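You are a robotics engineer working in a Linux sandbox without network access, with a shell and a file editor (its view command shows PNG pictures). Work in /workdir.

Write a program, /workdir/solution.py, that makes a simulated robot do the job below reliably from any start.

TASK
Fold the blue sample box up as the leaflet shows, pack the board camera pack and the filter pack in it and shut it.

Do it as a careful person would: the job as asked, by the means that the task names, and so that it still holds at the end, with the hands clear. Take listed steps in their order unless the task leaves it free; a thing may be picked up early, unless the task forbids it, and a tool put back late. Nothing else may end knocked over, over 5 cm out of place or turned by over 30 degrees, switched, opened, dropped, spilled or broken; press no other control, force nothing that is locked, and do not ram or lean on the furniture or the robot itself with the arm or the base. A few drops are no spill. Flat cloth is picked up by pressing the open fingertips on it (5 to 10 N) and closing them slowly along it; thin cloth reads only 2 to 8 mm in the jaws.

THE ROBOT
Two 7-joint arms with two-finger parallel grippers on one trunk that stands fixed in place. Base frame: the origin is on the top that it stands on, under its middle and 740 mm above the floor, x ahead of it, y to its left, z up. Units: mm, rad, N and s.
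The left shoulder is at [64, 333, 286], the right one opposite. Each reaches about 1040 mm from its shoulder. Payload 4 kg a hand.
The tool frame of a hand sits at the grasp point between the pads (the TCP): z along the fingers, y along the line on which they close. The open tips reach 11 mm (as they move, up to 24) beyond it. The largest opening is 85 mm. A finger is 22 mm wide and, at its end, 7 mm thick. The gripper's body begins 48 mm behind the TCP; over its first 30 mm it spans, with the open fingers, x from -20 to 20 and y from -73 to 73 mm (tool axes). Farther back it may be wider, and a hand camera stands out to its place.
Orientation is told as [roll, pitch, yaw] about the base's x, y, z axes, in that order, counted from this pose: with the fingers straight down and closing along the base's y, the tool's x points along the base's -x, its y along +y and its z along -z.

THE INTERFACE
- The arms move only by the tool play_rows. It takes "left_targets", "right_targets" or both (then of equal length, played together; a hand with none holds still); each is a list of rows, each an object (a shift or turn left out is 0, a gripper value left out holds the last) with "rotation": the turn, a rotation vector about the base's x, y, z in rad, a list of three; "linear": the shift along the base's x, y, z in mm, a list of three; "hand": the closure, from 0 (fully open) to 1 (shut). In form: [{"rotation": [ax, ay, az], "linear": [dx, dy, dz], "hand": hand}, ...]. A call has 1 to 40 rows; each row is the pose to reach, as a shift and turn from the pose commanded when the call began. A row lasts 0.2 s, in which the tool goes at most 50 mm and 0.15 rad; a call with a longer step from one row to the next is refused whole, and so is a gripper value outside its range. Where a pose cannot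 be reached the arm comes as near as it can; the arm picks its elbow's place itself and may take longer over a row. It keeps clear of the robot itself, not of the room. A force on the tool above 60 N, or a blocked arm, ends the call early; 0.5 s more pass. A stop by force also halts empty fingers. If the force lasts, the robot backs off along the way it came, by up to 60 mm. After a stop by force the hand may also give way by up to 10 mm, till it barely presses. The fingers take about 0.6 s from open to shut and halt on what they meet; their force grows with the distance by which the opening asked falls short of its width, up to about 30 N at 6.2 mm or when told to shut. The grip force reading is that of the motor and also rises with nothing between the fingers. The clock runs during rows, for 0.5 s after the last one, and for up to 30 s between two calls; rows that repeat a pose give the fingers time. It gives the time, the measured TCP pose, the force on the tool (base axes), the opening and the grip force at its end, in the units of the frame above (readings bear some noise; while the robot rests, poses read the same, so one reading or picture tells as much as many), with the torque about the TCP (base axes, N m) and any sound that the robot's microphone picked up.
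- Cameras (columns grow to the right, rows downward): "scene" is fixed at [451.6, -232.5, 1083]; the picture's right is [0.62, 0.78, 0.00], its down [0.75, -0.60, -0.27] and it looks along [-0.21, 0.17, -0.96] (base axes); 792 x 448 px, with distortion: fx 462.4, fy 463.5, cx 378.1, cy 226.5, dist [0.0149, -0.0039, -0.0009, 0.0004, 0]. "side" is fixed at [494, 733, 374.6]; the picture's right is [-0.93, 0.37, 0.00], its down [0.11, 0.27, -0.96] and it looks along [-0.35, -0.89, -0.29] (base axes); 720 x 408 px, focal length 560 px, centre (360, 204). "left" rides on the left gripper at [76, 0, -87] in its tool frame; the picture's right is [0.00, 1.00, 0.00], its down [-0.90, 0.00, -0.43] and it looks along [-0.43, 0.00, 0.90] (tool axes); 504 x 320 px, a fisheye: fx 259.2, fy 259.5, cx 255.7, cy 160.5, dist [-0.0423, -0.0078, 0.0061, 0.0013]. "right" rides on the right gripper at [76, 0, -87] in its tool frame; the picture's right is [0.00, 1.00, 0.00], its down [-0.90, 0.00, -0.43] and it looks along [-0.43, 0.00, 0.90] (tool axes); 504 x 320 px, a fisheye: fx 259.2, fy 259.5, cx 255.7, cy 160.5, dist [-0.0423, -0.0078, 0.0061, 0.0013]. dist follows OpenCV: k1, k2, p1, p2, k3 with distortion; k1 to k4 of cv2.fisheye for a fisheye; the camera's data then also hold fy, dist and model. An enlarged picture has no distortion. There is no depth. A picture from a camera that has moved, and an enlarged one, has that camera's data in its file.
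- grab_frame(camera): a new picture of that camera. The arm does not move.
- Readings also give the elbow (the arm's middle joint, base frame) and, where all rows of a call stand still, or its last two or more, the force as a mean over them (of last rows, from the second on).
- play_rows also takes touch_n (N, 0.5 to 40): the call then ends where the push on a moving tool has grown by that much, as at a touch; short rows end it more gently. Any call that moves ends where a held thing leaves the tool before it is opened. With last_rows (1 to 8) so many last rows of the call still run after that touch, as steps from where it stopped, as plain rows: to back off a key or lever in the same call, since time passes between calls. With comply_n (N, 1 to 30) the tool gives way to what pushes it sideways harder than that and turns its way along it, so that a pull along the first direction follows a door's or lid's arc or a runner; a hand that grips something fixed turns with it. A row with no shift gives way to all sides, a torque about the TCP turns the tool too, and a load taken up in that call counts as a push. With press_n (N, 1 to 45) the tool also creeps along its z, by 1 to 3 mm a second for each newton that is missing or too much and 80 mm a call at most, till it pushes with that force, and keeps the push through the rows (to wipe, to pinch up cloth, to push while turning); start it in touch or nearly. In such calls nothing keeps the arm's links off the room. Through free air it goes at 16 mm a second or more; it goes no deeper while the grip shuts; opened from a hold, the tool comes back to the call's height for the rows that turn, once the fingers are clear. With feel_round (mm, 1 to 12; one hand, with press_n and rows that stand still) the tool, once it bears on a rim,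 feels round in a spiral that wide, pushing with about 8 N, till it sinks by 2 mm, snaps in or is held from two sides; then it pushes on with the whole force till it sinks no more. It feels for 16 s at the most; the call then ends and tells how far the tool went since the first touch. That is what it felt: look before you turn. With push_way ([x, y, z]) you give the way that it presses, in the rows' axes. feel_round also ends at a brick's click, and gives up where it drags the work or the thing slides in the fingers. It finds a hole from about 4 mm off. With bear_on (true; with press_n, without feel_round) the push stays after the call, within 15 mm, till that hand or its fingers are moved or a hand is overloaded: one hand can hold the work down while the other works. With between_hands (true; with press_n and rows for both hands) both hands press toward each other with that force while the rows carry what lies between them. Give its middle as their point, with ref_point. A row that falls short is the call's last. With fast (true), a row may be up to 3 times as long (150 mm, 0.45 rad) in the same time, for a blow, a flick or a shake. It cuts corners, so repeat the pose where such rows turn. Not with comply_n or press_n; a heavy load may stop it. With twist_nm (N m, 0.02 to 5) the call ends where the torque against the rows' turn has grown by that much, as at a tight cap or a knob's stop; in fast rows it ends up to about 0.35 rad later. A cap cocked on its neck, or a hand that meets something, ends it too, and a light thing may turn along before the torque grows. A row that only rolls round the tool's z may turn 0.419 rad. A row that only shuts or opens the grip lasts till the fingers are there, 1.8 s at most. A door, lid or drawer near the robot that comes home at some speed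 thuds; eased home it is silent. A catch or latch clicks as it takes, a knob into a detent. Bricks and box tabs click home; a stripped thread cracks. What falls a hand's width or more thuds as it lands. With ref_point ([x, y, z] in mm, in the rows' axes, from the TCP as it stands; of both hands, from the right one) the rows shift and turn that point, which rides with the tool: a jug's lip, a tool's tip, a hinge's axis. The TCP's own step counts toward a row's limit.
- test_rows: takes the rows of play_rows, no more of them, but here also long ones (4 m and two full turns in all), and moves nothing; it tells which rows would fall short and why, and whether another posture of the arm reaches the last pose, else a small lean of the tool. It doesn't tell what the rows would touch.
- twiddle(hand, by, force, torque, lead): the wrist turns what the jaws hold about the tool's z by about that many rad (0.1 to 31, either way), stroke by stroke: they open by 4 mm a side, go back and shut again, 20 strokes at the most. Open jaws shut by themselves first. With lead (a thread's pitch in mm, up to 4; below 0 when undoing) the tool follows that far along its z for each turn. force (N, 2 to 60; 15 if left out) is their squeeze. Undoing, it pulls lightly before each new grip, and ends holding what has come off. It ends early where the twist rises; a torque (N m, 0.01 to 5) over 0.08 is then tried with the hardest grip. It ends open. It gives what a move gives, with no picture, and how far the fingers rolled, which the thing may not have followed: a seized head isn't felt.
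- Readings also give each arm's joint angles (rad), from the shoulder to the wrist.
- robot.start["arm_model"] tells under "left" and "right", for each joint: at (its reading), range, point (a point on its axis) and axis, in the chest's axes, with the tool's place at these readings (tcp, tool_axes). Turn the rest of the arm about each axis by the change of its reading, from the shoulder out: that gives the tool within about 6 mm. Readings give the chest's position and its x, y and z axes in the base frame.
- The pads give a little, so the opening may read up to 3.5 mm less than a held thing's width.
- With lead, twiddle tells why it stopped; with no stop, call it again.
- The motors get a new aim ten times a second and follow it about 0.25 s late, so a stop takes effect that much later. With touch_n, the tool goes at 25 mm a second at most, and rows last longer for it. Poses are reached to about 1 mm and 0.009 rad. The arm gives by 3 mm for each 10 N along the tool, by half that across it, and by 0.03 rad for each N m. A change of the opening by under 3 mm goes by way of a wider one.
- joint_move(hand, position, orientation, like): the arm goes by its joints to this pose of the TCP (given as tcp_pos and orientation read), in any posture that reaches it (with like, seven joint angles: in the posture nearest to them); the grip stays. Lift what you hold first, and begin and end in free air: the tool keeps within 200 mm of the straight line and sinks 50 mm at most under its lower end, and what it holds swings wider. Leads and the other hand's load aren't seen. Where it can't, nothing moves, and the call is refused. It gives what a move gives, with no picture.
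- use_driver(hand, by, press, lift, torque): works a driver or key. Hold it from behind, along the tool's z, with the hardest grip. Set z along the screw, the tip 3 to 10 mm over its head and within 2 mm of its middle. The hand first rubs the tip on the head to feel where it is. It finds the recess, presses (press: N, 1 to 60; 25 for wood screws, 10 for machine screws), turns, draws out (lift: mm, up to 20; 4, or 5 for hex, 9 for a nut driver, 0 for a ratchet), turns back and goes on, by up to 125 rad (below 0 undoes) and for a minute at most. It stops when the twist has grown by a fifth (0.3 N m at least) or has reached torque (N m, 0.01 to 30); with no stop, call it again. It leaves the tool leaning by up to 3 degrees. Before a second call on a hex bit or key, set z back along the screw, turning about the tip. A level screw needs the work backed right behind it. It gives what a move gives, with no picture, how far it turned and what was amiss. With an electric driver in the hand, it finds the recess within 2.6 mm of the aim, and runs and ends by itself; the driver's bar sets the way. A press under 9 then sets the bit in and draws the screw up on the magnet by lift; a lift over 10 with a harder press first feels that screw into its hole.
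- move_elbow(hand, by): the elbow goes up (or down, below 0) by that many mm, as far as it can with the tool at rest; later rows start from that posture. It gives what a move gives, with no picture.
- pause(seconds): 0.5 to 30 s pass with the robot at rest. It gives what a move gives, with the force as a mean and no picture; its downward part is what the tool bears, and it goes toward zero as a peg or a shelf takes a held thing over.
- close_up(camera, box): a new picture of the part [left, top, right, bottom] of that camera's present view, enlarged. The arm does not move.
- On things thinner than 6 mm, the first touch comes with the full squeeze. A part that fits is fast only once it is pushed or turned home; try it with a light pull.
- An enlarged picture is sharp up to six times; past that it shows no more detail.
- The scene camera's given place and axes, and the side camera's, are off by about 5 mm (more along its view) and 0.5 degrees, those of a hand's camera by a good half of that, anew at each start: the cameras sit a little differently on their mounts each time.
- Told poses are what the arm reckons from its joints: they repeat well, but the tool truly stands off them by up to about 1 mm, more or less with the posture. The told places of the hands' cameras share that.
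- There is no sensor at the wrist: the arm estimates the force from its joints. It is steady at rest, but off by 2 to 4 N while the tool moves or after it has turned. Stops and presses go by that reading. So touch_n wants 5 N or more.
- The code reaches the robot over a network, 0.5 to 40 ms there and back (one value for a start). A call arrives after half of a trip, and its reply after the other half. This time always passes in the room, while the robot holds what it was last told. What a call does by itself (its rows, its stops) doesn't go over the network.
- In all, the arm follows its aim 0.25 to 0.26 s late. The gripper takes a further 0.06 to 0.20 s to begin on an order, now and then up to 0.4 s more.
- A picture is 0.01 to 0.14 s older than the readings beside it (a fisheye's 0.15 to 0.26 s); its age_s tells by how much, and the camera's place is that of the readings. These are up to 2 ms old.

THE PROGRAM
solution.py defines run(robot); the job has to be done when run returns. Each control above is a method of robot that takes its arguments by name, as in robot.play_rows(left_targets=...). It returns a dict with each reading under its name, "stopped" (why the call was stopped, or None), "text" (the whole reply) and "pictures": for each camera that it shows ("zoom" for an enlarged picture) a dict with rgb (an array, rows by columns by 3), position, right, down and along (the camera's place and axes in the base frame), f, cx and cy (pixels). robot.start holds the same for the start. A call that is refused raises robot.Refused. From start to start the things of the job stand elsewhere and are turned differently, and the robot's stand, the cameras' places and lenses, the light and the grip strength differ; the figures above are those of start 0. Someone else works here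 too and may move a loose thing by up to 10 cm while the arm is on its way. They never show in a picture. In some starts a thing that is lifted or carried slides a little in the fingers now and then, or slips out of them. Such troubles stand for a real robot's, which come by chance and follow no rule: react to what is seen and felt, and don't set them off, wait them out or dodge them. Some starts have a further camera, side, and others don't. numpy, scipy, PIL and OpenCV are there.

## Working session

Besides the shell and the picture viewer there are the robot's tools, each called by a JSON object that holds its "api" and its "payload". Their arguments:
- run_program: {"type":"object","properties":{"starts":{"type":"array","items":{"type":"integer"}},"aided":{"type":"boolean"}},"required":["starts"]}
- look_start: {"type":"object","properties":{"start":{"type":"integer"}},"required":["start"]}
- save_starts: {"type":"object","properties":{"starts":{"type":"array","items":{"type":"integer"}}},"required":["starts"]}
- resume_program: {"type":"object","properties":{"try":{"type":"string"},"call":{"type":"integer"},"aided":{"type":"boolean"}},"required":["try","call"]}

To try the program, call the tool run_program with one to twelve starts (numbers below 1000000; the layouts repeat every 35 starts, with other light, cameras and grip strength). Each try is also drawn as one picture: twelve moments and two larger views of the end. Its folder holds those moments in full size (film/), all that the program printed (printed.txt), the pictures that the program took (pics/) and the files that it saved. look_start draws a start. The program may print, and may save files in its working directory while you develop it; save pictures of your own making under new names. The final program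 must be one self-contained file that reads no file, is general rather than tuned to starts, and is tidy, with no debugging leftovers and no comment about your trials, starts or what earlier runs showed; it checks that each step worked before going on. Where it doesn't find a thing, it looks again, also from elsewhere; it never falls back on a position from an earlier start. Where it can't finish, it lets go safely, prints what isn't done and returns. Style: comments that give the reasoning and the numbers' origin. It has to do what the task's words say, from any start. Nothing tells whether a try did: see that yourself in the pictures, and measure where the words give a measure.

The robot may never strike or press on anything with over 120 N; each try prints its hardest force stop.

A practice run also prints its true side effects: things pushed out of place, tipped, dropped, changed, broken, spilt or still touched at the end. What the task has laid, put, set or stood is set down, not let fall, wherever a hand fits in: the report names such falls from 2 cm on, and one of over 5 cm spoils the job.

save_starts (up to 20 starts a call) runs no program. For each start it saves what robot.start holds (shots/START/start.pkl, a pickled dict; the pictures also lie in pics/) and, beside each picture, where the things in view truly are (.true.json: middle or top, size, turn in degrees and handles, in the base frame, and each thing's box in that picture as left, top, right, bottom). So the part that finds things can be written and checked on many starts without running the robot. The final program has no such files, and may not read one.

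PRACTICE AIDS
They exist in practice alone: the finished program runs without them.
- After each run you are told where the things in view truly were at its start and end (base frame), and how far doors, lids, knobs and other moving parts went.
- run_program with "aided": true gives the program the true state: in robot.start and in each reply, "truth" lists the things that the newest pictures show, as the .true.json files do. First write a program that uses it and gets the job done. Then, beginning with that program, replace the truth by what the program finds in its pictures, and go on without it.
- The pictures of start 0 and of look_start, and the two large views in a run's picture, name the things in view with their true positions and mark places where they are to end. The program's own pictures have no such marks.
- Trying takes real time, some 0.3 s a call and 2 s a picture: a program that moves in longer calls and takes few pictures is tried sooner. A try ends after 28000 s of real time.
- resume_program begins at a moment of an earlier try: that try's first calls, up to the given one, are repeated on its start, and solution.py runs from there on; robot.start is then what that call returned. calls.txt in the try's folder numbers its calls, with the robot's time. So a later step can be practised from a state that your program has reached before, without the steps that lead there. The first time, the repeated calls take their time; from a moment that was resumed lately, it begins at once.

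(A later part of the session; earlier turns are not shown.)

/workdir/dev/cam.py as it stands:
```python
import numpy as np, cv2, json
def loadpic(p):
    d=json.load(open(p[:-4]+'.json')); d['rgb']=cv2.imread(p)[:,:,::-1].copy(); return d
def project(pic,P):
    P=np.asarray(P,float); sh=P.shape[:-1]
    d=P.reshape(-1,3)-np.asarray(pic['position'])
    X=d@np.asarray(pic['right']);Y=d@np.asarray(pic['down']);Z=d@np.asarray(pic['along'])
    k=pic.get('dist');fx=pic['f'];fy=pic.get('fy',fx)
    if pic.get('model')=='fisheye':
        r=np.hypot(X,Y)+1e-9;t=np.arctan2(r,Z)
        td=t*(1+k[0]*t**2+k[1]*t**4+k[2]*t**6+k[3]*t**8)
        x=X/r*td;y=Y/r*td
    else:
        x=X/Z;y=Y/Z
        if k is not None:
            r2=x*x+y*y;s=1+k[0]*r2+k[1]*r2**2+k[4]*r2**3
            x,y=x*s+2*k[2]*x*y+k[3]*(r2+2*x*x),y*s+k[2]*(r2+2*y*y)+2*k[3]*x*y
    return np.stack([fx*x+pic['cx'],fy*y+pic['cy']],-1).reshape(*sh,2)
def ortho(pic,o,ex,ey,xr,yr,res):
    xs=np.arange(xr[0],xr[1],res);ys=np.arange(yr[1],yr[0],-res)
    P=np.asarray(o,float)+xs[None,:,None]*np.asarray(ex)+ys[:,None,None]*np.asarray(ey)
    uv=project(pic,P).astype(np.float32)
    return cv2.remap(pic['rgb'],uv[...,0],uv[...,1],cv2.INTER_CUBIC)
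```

View /workdir/dev/a.png

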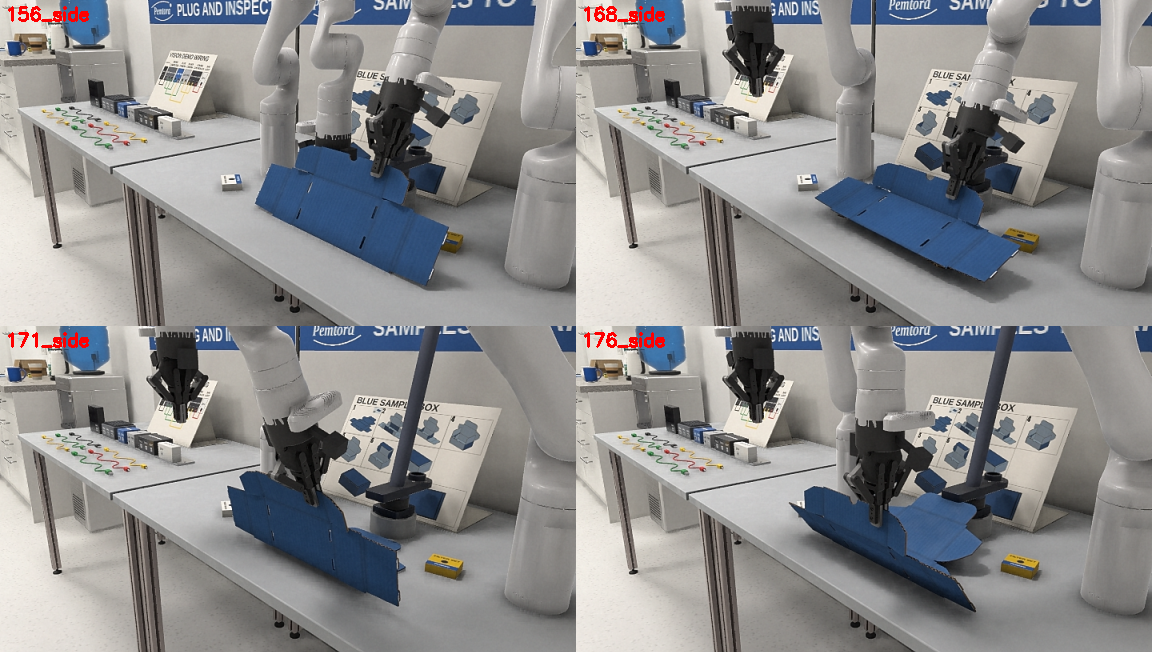

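```bash
cd /workdir; ls; ls dev; cat dev/lib0.py
```

```text
dev
pics
runs
shots
solution.py
start0
a.png
b.png
cam.py
e1.py
e10.py
e11.py
e12.py
e13.py
e14.py
e15.py
e16.py
e17.py
e18.py
e19.py
e2.py
e20.py
e21.py
e22.py
e3.py
e4.py
e5.py
e6.py
e7.py
e8.py
e9.py
geo.py
lib0.py
m0.png
m1.png
m2.png
map.py
model.py
mont.py
ov.py
p.sh
q.sh
run.sh
steps.py
t1.py
t2.py
t3.py
t4.py
z.py
import numpy as np, json, cv2
from scipy.spatial.transform import Rotation as Rot
np.set_printoptions(precision=1,suppress=True,linewidth=200)
exec(open('/workdir/dev/cam.py').read())
R0=np.diag([-1.,1,-1])
A=lambda *v: np.array(v,float)
def unit(v): v=np.asarray(v,float); return v/np.linalg.norm(v)
def rot(ax,deg): return Rot.from_rotvec(unit(ax)*np.radians(deg)).as_matrix()
def rv(R): return Rot.from_matrix(R).as_rotvec()
X,Y,Z=np.eye(3)
def frame(z,x):
    z=unit(z);x=np.asarray(x,float);x=unit(x-z*(x@z));return np.stack([x,np.cross(z,x),z],1)
SH={'front wall':'F','back wall':'B','right front ear':'rfe','left front ear':'lfe','right back ear':'rbe','left back ear':'lbe','right outer wall':'ro','right wall top':'rt','right inner wall':'ri','left outer wall':'lo','left wall top':'lt','left inner wall':'li','lid':'L','right lid wing':'rw','left lid wing':'lw','tuck flap':'T'}
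def fm(v,n=1): return '('+' '.join(f'{x:.{n}f}' for x in v)+')'
DOWN=frame(-Z,X)
def tool(az,lx=0,ly=0):
    """tool pointing down, camera toward az, wrist leaning lx deg toward +x, ly toward +y"""
    u=unit([np.tan(np.radians(lx)),np.tan(np.radians(ly)),1]);return frame(-u,rot(Z,az)@X)
def split(h,p,R):
    ax=np.cross(-Z,R[:,2]);n=np.linalg.norm(ax);t=ax/n*np.arctan2(n,-R[2,2]) if n>1e-9 else ax
    V=Rot.from_rotvec(-t).as_matrix()@R;w=p-309.5*R[:,2]-A(60,330 if h=='left' else -330,0)
    out=np.arctan2(w[1],w[0]);az=np.arctan2(V[1,0],V[0,0])
    return np.r_[t,out+(az-out+np.pi)%(2*np.pi)-np.pi]
def join(s): return Rot.from_rotvec(s[:3]).as_matrix()@rot(Z,np.degrees(s[3]))@DOWN
def delta(h,a,b,unwind):
    d=split(h,*b)-split(h,*a)
    if not unwind or abs((d[3]+np.pi)%(2*np.pi)-np.pi)<.8: d[3]=(d[3]+np.pi)%(2*np.pi)-np.pi
    return d
class Bot:
    def __init__(s,robot):
        s.r=robot;s.o=robot.start;s.pics=dict(robot.start.get('pictures',{}));s.cmd={};s.n=0
        for h in('left','right'): s.sync(h)
    def pose(s,h):
        return np.array(s.o[h+'_tcp_pos'],float),Rot.from_euler('xyz',s.o[h+'_orientation']).as_matrix()@R0
    def sync(s,h): s.cmd[h]=s.pose(h)
    def take(s,o):
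        s.n+=1
        s.o={**s.o,**o};s.pics.update(o.get('pictures',{}));return o
    def path(s,way,v=150,w=0.65,unwind=False,**kw):
        """way: {hand:[(p,R[,grip]),...]} equal lengths"""
        rows={h:[] for h in way};cur={h:s.cmd[h] for h in way}
        for i in range(len(next(iter(way.values())))):
            n=1
            for h in way:
                p,R=way[h][i][:2]
                n=max(n,np.linalg.norm(p-cur[h][0])/(v*.2),np.linalg.norm(delta(h,cur[h],(p,R),unwind))/(w*.2))
            n=int(np.ceil(n-1e-6))
            for h in way:
                p,R=way[h][i][:2];g=way[h][i][2] if len(way[h][i])>2 else None
                s0=split(h,*cur[h]);d=delta(h,cur[h],(p,R),unwind)
                for k in range(1,n+1): rows[h].append((cur[h][0]+(p-cur[h][0])*k/n,join(s0+d*k/n),g))
                cur[h]=(np.array(p,float),R)
        N=len(next(iter(rows.values())))
        for a in range(0,N,40):
            args={}
            for h in rows:
                p0,Q=s.cmd[h];L=[]
                for p,R,g in rows[h][a:a+40]:
                    r={'linear':[float(x) for x in p-p0],'rotation':[float(x) for x in rv(R@Q.T)]}
                    if g is not None: r['hand']=float(g)
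                    L.append(r)
                args[h+'_targets']=L
            o=s.take(s.r.play_rows(**args,**kw))
            extra=[l for l in o['text'].split('\n') if not l.startswith(('left_','right_','time_s','chest','left joints','right joints','stops so far')) and 'changed by as much as was asked' not in l]
            if extra: print('   >>',' | '.join(extra)[:300])
            for h in rows:
                s.cmd[h]=rows[h][a:a+40][-1][:2]
                if o['stopped'] or h+' hand out of reach' in o['text'] or 'press_n' in kw or 'comply_n' in kw: s.sync(h)
            if o['stopped'] and 'limit' in o['text']: s.say('FORCE');print(' '*3000);raise SystemExit
            if o['stopped']: return o['stopped']
    c=A(262,0,0);Q=rot(Z,90)
    def W(s,p,R,g=None,pt=(0,0,24)): return (s.c+s.Q@(np.asarray(p,float)-R@np.asarray(pt,float)),s.Q@R,g)
    def mv(s,h,*wps,**kw): return s.path({h:list(wps)},**kw)
    def press(s,h,p,R,n):
        s.mv(h,s.W(np.asarray(p,float)+8*Z,R,1));s.by(h,[0,0,-18],touch_n=6);s.path({h:[s.cmd[h]]*7},press_n=n,bear_on=True,push_way=[0,0,-1])
    def go(s,h,p,R=None,g=None,**kw): return s.path({h:[(np.asarray(p,float),s.cmd[h][1] if R is None else R,g)]},**kw)
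    def by(s,h,d,**kw): return s.go(h,s.cmd[h][0]+np.asarray(d,float),**kw)
    def grip(s,h,g): return s.go(h,s.cmd[h][0],g=g)
    def wait(s,t): s.take(s.r.pause(seconds=t))
    def look(s,c): return s.take(s.r.grab_frame(camera=c))['pictures'][c]
    def zoom(s,c,P,rad):
        pic=s.pics[c] if c in s.pics else s.look(c);P=np.asarray(P,float);uv=project(pic,P);k=pic['f']*rad/np.linalg.norm(P-pic['position'])
        H,W=pic['rgb'].shape[:2]
        b=[max(0,uv[0]-k*W/H),max(0,uv[1]-k),min(W,uv[0]+k*W/H),min(H,uv[1]+k)]
        return s.take(s.r.close_up(camera=c,box=[float(x) for x in b]))['pictures']['zoom']
    def truth(s): return {t['name'].replace('blue sample box ',''):t for t in s.o.get('truth',[])}
    def box(s):
        T=s.truth();b=T['blue sample box'];a=np.radians(b['yaw'])
        return A(b['centre'][0],b['centre'][1],0),rot(Z,b['yaw'])
    def say(s,tag,hs=('left','right')):
        T=s.truth();b=T.get('blue sample box')
        t=f"[{s.n}] {tag} t={s.o['time_s']:.0f} "
        for h in hs: t+=f"{h[0].upper()} e{fm(s.pose(h)[0]-s.cmd[h][0])} F{fm(s.o[h+'_ft_force'])} o{s.o[h+'_opening']:.0f} "
        if b: t+=f"box{fm(b['centre'],0)}{b['yaw']:.0f},{b['tilt']:.0f} "
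        t+=' '.join(f"{v}={T[k]['now']:.0f}" for k,v in SH.items() if k in T and abs(T[k]['now'])>=1)
        print(t)

def tiplen(w): return 24-56.83+np.sqrt(57.15**2-(w/2-6)**2)
def G(w): return float(np.clip(1-w/85.3,0,1))
def at(P,R,pt): return (np.asarray(P,float)-R@np.asarray(pt,float),R)
```

```bash
cd /workdir/dev; cat geo.py; cat steps.py; cat run.sh p.sh q.sh
```

```text
def behind(H,d0,a,L,m,R):
    """tip of the shut fingers when they hold a flap at angle a from behind"""
    a=np.radians(a);d=d0*np.cos(a)+Z*np.sin(a);n=d0*np.sin(a)-Z*np.cos(a);u=-R[:,2]
    k=0 if abs(R[:,0]@d0)>abs(R[:,1]@d0) else 1
    f=R[:,k]*np.sign(R[:,k]@d0)*(11,7)[k]
    return H+1.5*n+f+(L*d-m*u if u@n<0 else (L-m)*d)
def earpush(s,t,e,rho,z,R,x0=85,h=32):
    e=np.radians(e);d=A(s*np.cos(e),-t*np.sin(e),0);n=A(s*np.sin(e),t*np.cos(e),0);u=-R[:,2]
    return A(s*x0,t*54,z)+rho*d+n*(1.5+11*abs(n@R[:,0])+7*abs(n@R[:,1])+max(0,-n@u)*h/u[2])
def side_tool(s,az,lx,ly): return tool(az if s>0 else 180-az,s*lx,ly)
EARKEY={1:np.array([(-16,48,30,0,30,-35),(20,46,28,0,28,-33),(60,40,20,-30,20,-27),(100,36,15,-60,12,-22),(160,36,15,-90,8,-22)],float),
        -1:np.array([(-16,38,28,0,0,-8),(40,38,28,-30,0,-6),(100,36,28,-70,3,-5),(160,36,28,-90,5,-5)],float)}
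def earpose(s,t,e):
    K=EARKEY[t];rho,z,az,lx,ly=[np.interp(e,K[:,0],K[:,k]) for k in range(1,6)];R=side_tool(s,az,lx,ly)
    return earpush(s,t,e,rho,z,R,h=np.interp(rho,(36,48),(56,46))-z),R
WINGKEY=np.array([(20,44,54,0,14,-3),(50,42,50,0,24,-12),(90,38,40,0,28,-22),(120,34,34,-20,20,-28),(170,34,34,-30,12,-28)],float)
def wingpose(s,w):
    B=np.interp(w,(70,110),(91,83))
    rho,z,az,lx,ly=[np.interp(w,WINGKEY[:,0],WINGKEY[:,k]) for k in range(1,6)];R=side_tool(s,az,lx,ly)
    Rb=rot(X,B-90);w=np.radians(w);d=Rb@A(s*np.cos(w),-np.sin(w),0);n=Rb@A(s*np.sin(w),np.cos(w),0)
    return A(s*77,54,1.5)+Rb@A(0,0,61+z)+rho*d+n*(1.5+11*abs(n@R[:,0])+7*abs(n@R[:,1])),R
def lidpt(eps,T,a,r,B=86):
    """point a before the tuck hinge on the lid's top face, point r down the tuck's outer face, the hinge"""
    H=A(0,54,1.5)+rot(X,B-90)@A(0,0,61);e=np.radians(eps);d=A(0,-np.cos(e),np.sin(e));n=A(0,np.sin(e),np.cos(e));K=H+104.5*d
    Rt=rot(X,T);return K-a*d+1.5*n,K+Rt@(r*d+1.5*n),K
def straddle(eps,T,a,x=0):
    pa,pb,K=lidpt(eps,T,a,a);m=(pa+pb)/2;R=frame(m-K,-X*np.sign(x or 1)*-1);return m+x*X,R,np.linalg.norm(pa-pb)
def astride(eps,T,lean,w,B=91,depth=None):
    """tip middle and tool axes with the back fingertip on the lid, the front one on the tuck"""
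    K=lidpt(eps,T,0,0,B)[2];Rl=rot(X,lean);aA=np.radians(90-eps+lean*-1);aB=np.radians(180-T)-aA
    apex=K+1.5/np.sin((aA+aB)/2)*(rot(X,-np.degrees(aB-aA)/2)@Rl@Z)
    d=depth or w/(np.tan(aA)+np.tan(aB))
    return apex+Rl@A(0,d*np.tan(aA)-w/2,-d),Rl@tool(180)
HAND={1:'left',-1:'right'}
def swing_pose(b,th):
    F=A(62,54,1.5)+rot(X,-th)@A(0,-108,0);R=rot(X,-min(th,20))
    return b.W(F+R@A(0,0,35),R@DOWN)
def over_back(b):
    W=b.W;R=tool(180,0,8)
    P=lambda a,x,L,m,R=R:W(behind(A(x,54,1.5),Y,a,L,m,R),R,1)
    s=behind(A(-97,54,1.5),Y,33,154,20,R)+A(0,12,0)
    b.mv('right',W(s+A(-40,-10,110),R,1),W(s+A(-8,0,60),R),W(s,R));b.look('scene');b.say('behind',['right'])
    b.mv('right',*[P(a,-97,154,20) for a in range(33,94,5)],v=100);b.look('scene');b.say('lid93',['right'])
    b.mv('right',*[P(a,-97,154,20) for a in range(98,119,5)],P(122,-55,150,20),v=100);b.say('lid122',['right'])
    b.mv('right',P(125,-30,65,15),v=100);b.say('slid',['right'])
    b.mv('right',*[P(a,-30,65,15) for a in range(130,159,4)],v=40);b.wait(6);b.look('scene');b.look('side');b.say('pressed',['right'])
    b.mv('right',P(140,-30,65,15),P(125,-30,65,15),P(122,-55,150,20),P(110,-97,154,20),P(95,-97,154,20),P(78,-97,154,20),v=120)
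    b.by('right',[0,-30,90]);b.look('scene');b.say('back up',[])
def over_front(b):
    W=b.W;R=tool(180,0,-14)
    P=lambda a,R=R:W(behind(A(-30,-54,1.5),-Y,a,61,15,R),R,1)
    b.mv('right',W([-190,60,250],tool(180)),W([-150,-90,200],R),W([-30,-115,90],R),P(50))
    b.mv('right',*[P(a) for a in range(60,131,10)],v=120);b.mv('right',*[P(a) for a in range(134,159,4)],v=40);b.wait(6);b.say('pressed',['right'])
    b.mv('right',*[P(a) for a in range(140,69,-10)],v=120);b.by('right',[0,0,70]);b.look('scene');b.say('front up',[])
def hold_front(b,s):
    h=HAND[s];R=side_tool(s,0,12,0);p=A(s*38,-54,35)
    b.mv(h,b.W(p-70*R[:,2],R,G(45)),b.W(p,R));b.grip(h,1);b.say('hold',[h])
def ear(b,s,t,peak=150):
    h=HAND[s];P=lambda e,g=None:b.W(*earpose(s,t,e),g);p,R=earpose(s,t,-16)
    if t>0: b.mv(h,b.W(p+A(s*60,-60,90),R,1),b.W(p+A(s*25,6,0),R),b.W(p+A(0,6,0),R))
    else: b.mv(h,b.W(p+A(0,-8,70),R,1),b.W(p+A(0,-8,0),R))
    b.say('ear at',[h])
    b.mv(h,*[P(e) for e in range(-16,45,10)],v=80);b.look('scene');b.say('ear44',[h])
    b.mv(h,*[P(e) for e in np.linspace(54,peak,10)],v=80);b.wait(6);b.look('scene');b.say('earpeak',[h])
    b.mv(h,*[P(e) for e in np.linspace(peak-15,70,6)],v=120);p,R=b.cmd[h];b.go(h,p-80*R[:,2]);b.say('ear rest',[])
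def WT(b,tip,R,w,g=None): return b.W(tip,R,g,pt=(0,0,tiplen(w)))
def hold_front2(b,s):
    h=HAND[s];R=side_tool(s,0,20,0);p=A(s*46,-54,35)
    b.mv(h,b.W(p-80*R[:,2],R,G(45)),b.W(p,R));b.grip(h,1);b.say('hold',[h]);return b.cmd[h]
def nudge(b,s):
    h=HAND[s];R=side_tool(s,0,0,8)
    P=lambda a:b.W(behind(A(s*97,54,1.5),Y,a,154,20,R),R,1)
    p=behind(A(s*97,54,1.5),Y,70,154,20,R)
    b.mv(h,b.W([s*190,20,200],R,1),b.W(p+A(s*80,0,0),R),P(70));b.mv(h,P(80),P(90),P(96),v=80);b.look('scene');b.say('nudged',[h])
    b.mv(h,P(80),P(70),b.W(p+A(s*80,0,0),R),b.W([s*190,20,200],R,1));b.look('scene');b.say('after',[])
def roll(b,h,s,top=45):
    p0,R0_=b.cmd[h];o=b.c+b.Q@A(s*88,0,0)
    def P(th): Rr=rot(b.Q@Y,s*th);return (o+Rr@(p0-o),Rr@R0_)
    b.mv(h,*[P(t) for t in range(5,top+1,5)],v=100);b.wait(4);b.say('rolled',[h])
    b.mv(h,*[P(t) for t in range(top-5,-1,-5)],v=100);b.look('scene');b.say('unrolled',[h])
def side(b,s):
    h=HAND[s];R=side_tool(s,-90,0,-14)
    def P(x,z,w=50,g=None): return WT(b,[s*(x+7+w/2),-4,z],R,w,g)
    def Pa(a): a=np.radians(a);return P(89.5+131*np.cos(a),max(8,131*np.sin(a)-15))
    b.mv(h,P(235,130,g=G(50)),P(235,10));b.say('flap at',[h])
    b.mv(h,*[Pa(a) for a in range(10,91,10)],v=120)
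    def Pb(a): a=np.radians(a);r=np.interp(a,(0,np.pi/2),(53,50));return P(88-r*np.sin(a)+1.5*np.cos(a),63+r*np.cos(a)+1.5*np.sin(a))
    b.mv(h,*[Pb(a) for a in range(10,51,10)],v=60)
    b.mv(h,*[Pb(a) for a in range(60,91,10)],v=60);b.look('scene');b.say('B90',[h])
    b.mv(h,P(36,55),P(36,32),v=40)
    b.mv(h,*[P(84-w,30,w,G(w)) for w in (45,40,35,30,25,20,15)],v=40);b.look('scene');b.say('D',[h])
    b.mv(h,*[P(72.5,30,11,G(11))]*3);b.look('scene');b.say('E11',[h])
    b.mv(h,*[P(72.5,30,11,G(8))]*3);b.look('scene');b.say('E8',[h])
    b.grip(h,G(24));b.mv(h,W2(b,[s*83,0,80],R));b.mv(h,W2(b,[s*83,0,72],R,1));b.look('scene');b.say('free',[h])
    b.by(h,[0,0,-10],touch_n=5,v=15);b.say('touch',[h]);b.by(h,[0,0,-6],v=15);b.look('scene');b.say('seat',[h]);b.by(h,[0,0,30])
def W2(b,*a): return b.W(*a)
def hold_side(b,s,y=-8,ly=-14):
    h=HAND[s];R=side_tool(s,-90,0,ly);p=A(s*84.75,y,33)
    b.mv(h,b.W(p-55*R[:,2],R,G(30)),b.W(p,R));b.grip(h,1);b.say('hold',[h])
def let_go(b,h,d=80): b.grip(h,G(35));p,R=b.cmd[h];b.go(h,p-d*R[:,2])
def carry(b,h,c,yaw=90):
    p,R=b.cmd[h];Q=rot(Z,yaw);D=Q@b.Q.T;c=A(*c,0);b.go(h,c+D@(p-b.c),D@R,v=100);b.c,b.Q=c,Q
def pin(b,s,n=20):
    h=HAND[s];R=side_tool(s,0,21,-6);p=A(s*92.5,-25,63.5)
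    b.mv(h,b.W(p+A(s*30,0,60),R,1),b.W(p+A(0,0,8),R));b.by(h,[0,0,-18],touch_n=5)
    b.path({h:[b.cmd[h]]*7},press_n=n,bear_on=True,push_way=[float(x) for x in b.Q@unit([-s*.19,0,-1])]);b.say('pin',[h])
def wing(b,s,peak=158):
    h=HAND[s]
    def Gp(w,up=0,g=None): Rw=rot(Z,-s*w);return b.W(A(s*77,56,118+up)+Rw@A(s*38,0,0),Rw@side_tool(s,0,0,0),g)
    b.mv(h,Gp(0,120,G(45)),Gp(0));b.grip(h,1);b.say('wing held',[h])
    b.mv(h,*[Gp(w) for w in range(10,101,10)]);b.wait(1);b.look('scene');b.say('wing turned',[h])
    b.mv(h,*[Gp(w) for w in range(90,49,-10)]);b.grip(h,G(25));b.mv(h,Gp(50,60));b.look('scene');b.say('wing free',[h])
    P=lambda e,g=None:b.W(*wingpose(s,e),g);p,R=wingpose(s,20)
    b.mv(h,b.W(p+A(s*15,0,60),R,1),b.W(p,R));b.say('wing at',[h])
    b.mv(h,*[P(e) for e in range(30,101,10)],v=80);b.look('scene');b.say('wing100',[h])
    b.mv(h,*[P(e) for e in np.linspace(110,peak,6)],v=60);b.wait(6);b.look('scene');b.say('wingpeak',[h])
    b.mv(h,*[P(e) for e in np.linspace(peak-15,70,6)],v=120);p,R=b.cmd[h];b.go(h,p-60*R[:,2]);b.look('scene');b.say('wing rest',[])
def tuck(b,h='right',x=-40):
    def P(eps,t,r=24,g=None): Rt=rot(X,t+90-eps);return b.W(lidpt(eps,0,0,0)[2]+x*X+Rt@A(0,0,r),Rt@tool(180),g)
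    b.mv(h,b.W([-170,0,260],tool(180),G(60)),P(94,0,85),P(94,0));b.grip(h,1);b.say('tuck held',[h])
    b.mv(h,*[P(94,t) for t in range(10,101,10)]);b.wait(5);b.look('scene');b.look('side');b.say('tuck peak',[h])
    b.mv(h,*[P(e,e+2) for e in range(88,39,-8)],v=80);b.wait(3);b.look('scene');b.look('side');b.say('lid fwd',[h])
    b.mv(h,P(52,54));b.grip(h,G(30));b.mv(h,P(52,54,80));b.look('scene');b.look('side');b.say('tuck free',[h])
def shut(b,h='right',x=-35):
    def P(eps,T,lean,w,d=None):
        p,R=astride(eps,T,lean,w,depth=d);return WT(b,p+x*X,R,w,G(w))
    p,R=astride(90,55,0,85,depth=22);p=p+A(x,30,0)
    b.mv(h,WT(b,p+A(0,0,75),R,85,0),WT(b,p,R,85));b.say('astride',[h])
    b.mv(h,*[P(e,55,np.interp(e,(44,88),(-10,0)),85,np.interp(e,(44,90),(9,22))) for e in np.linspace(88,44,6)],v=60);b.look('scene');b.look('side');b.say('eps48',[h])
    b.mv(h,*[P(44,55,-10,w,9) for w in np.linspace(80,34,10)],v=40);b.look('scene');b.say('narrow',[h])
    b.mv(h,*[P(e,T,l,34) for e,T,l in np.linspace((44,62,-9),(42,118,16),8)],v=40);b.look('scene');b.look('side');b.say('T118',[h])
    b.mv(h,*[P(e,T,l,34) for e,T,l in np.linspace((38,118,20),(23,112,30),4)],v=40);b.look('scene');b.look('side');b.say('entered',[h])
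    def Pa(eps,lean,w):
        R=rot(X,lean)@tool(180);return WT(b,lidpt(eps,90,28,0,90)[0]+x*X+rot(X,lean)@A(0,-w/2,0),R,w,G(w))
    b.mv(h,Pa(22,15,38),Pa(20,0,44),Pa(14,0,44),Pa(8,0,44),Pa(3,0,44),v=40);b.look('scene');b.say('eps3',[h])
    b.by(h,[0,0,-12],touch_n=8,v=15);b.wait(3);b.look('scene');b.say('pressed',[h]);print(b.Q.T@(b.pose(h)[0]+tiplen(44)*b.pose(h)[1][:,2]-b.c))
    b.by(h,[0,0,60]);b.look('scene');b.say('off',[h])
#!/bin/bash
cd /workdir/dev; cat lib0.py geo.py steps.py $1 > /workdir/solution.py
#!/bin/bash
# print last n runs
for d in $(ls -d /workdir/runs/* | sort -V | tail -${1:-1}); do echo "== $d"; grep -v '^ *$' $d/printed.txt | cut -c1-${2:-220}; done; date
#!/bin/bash
./p.sh ${1:-1} 200 | sed -E 's/ (F=90|F=89|[lr][fb]e=(90|89)|[lr]o=(90|89)|[lr]t=8.|[lr]i=9.)//g'
```

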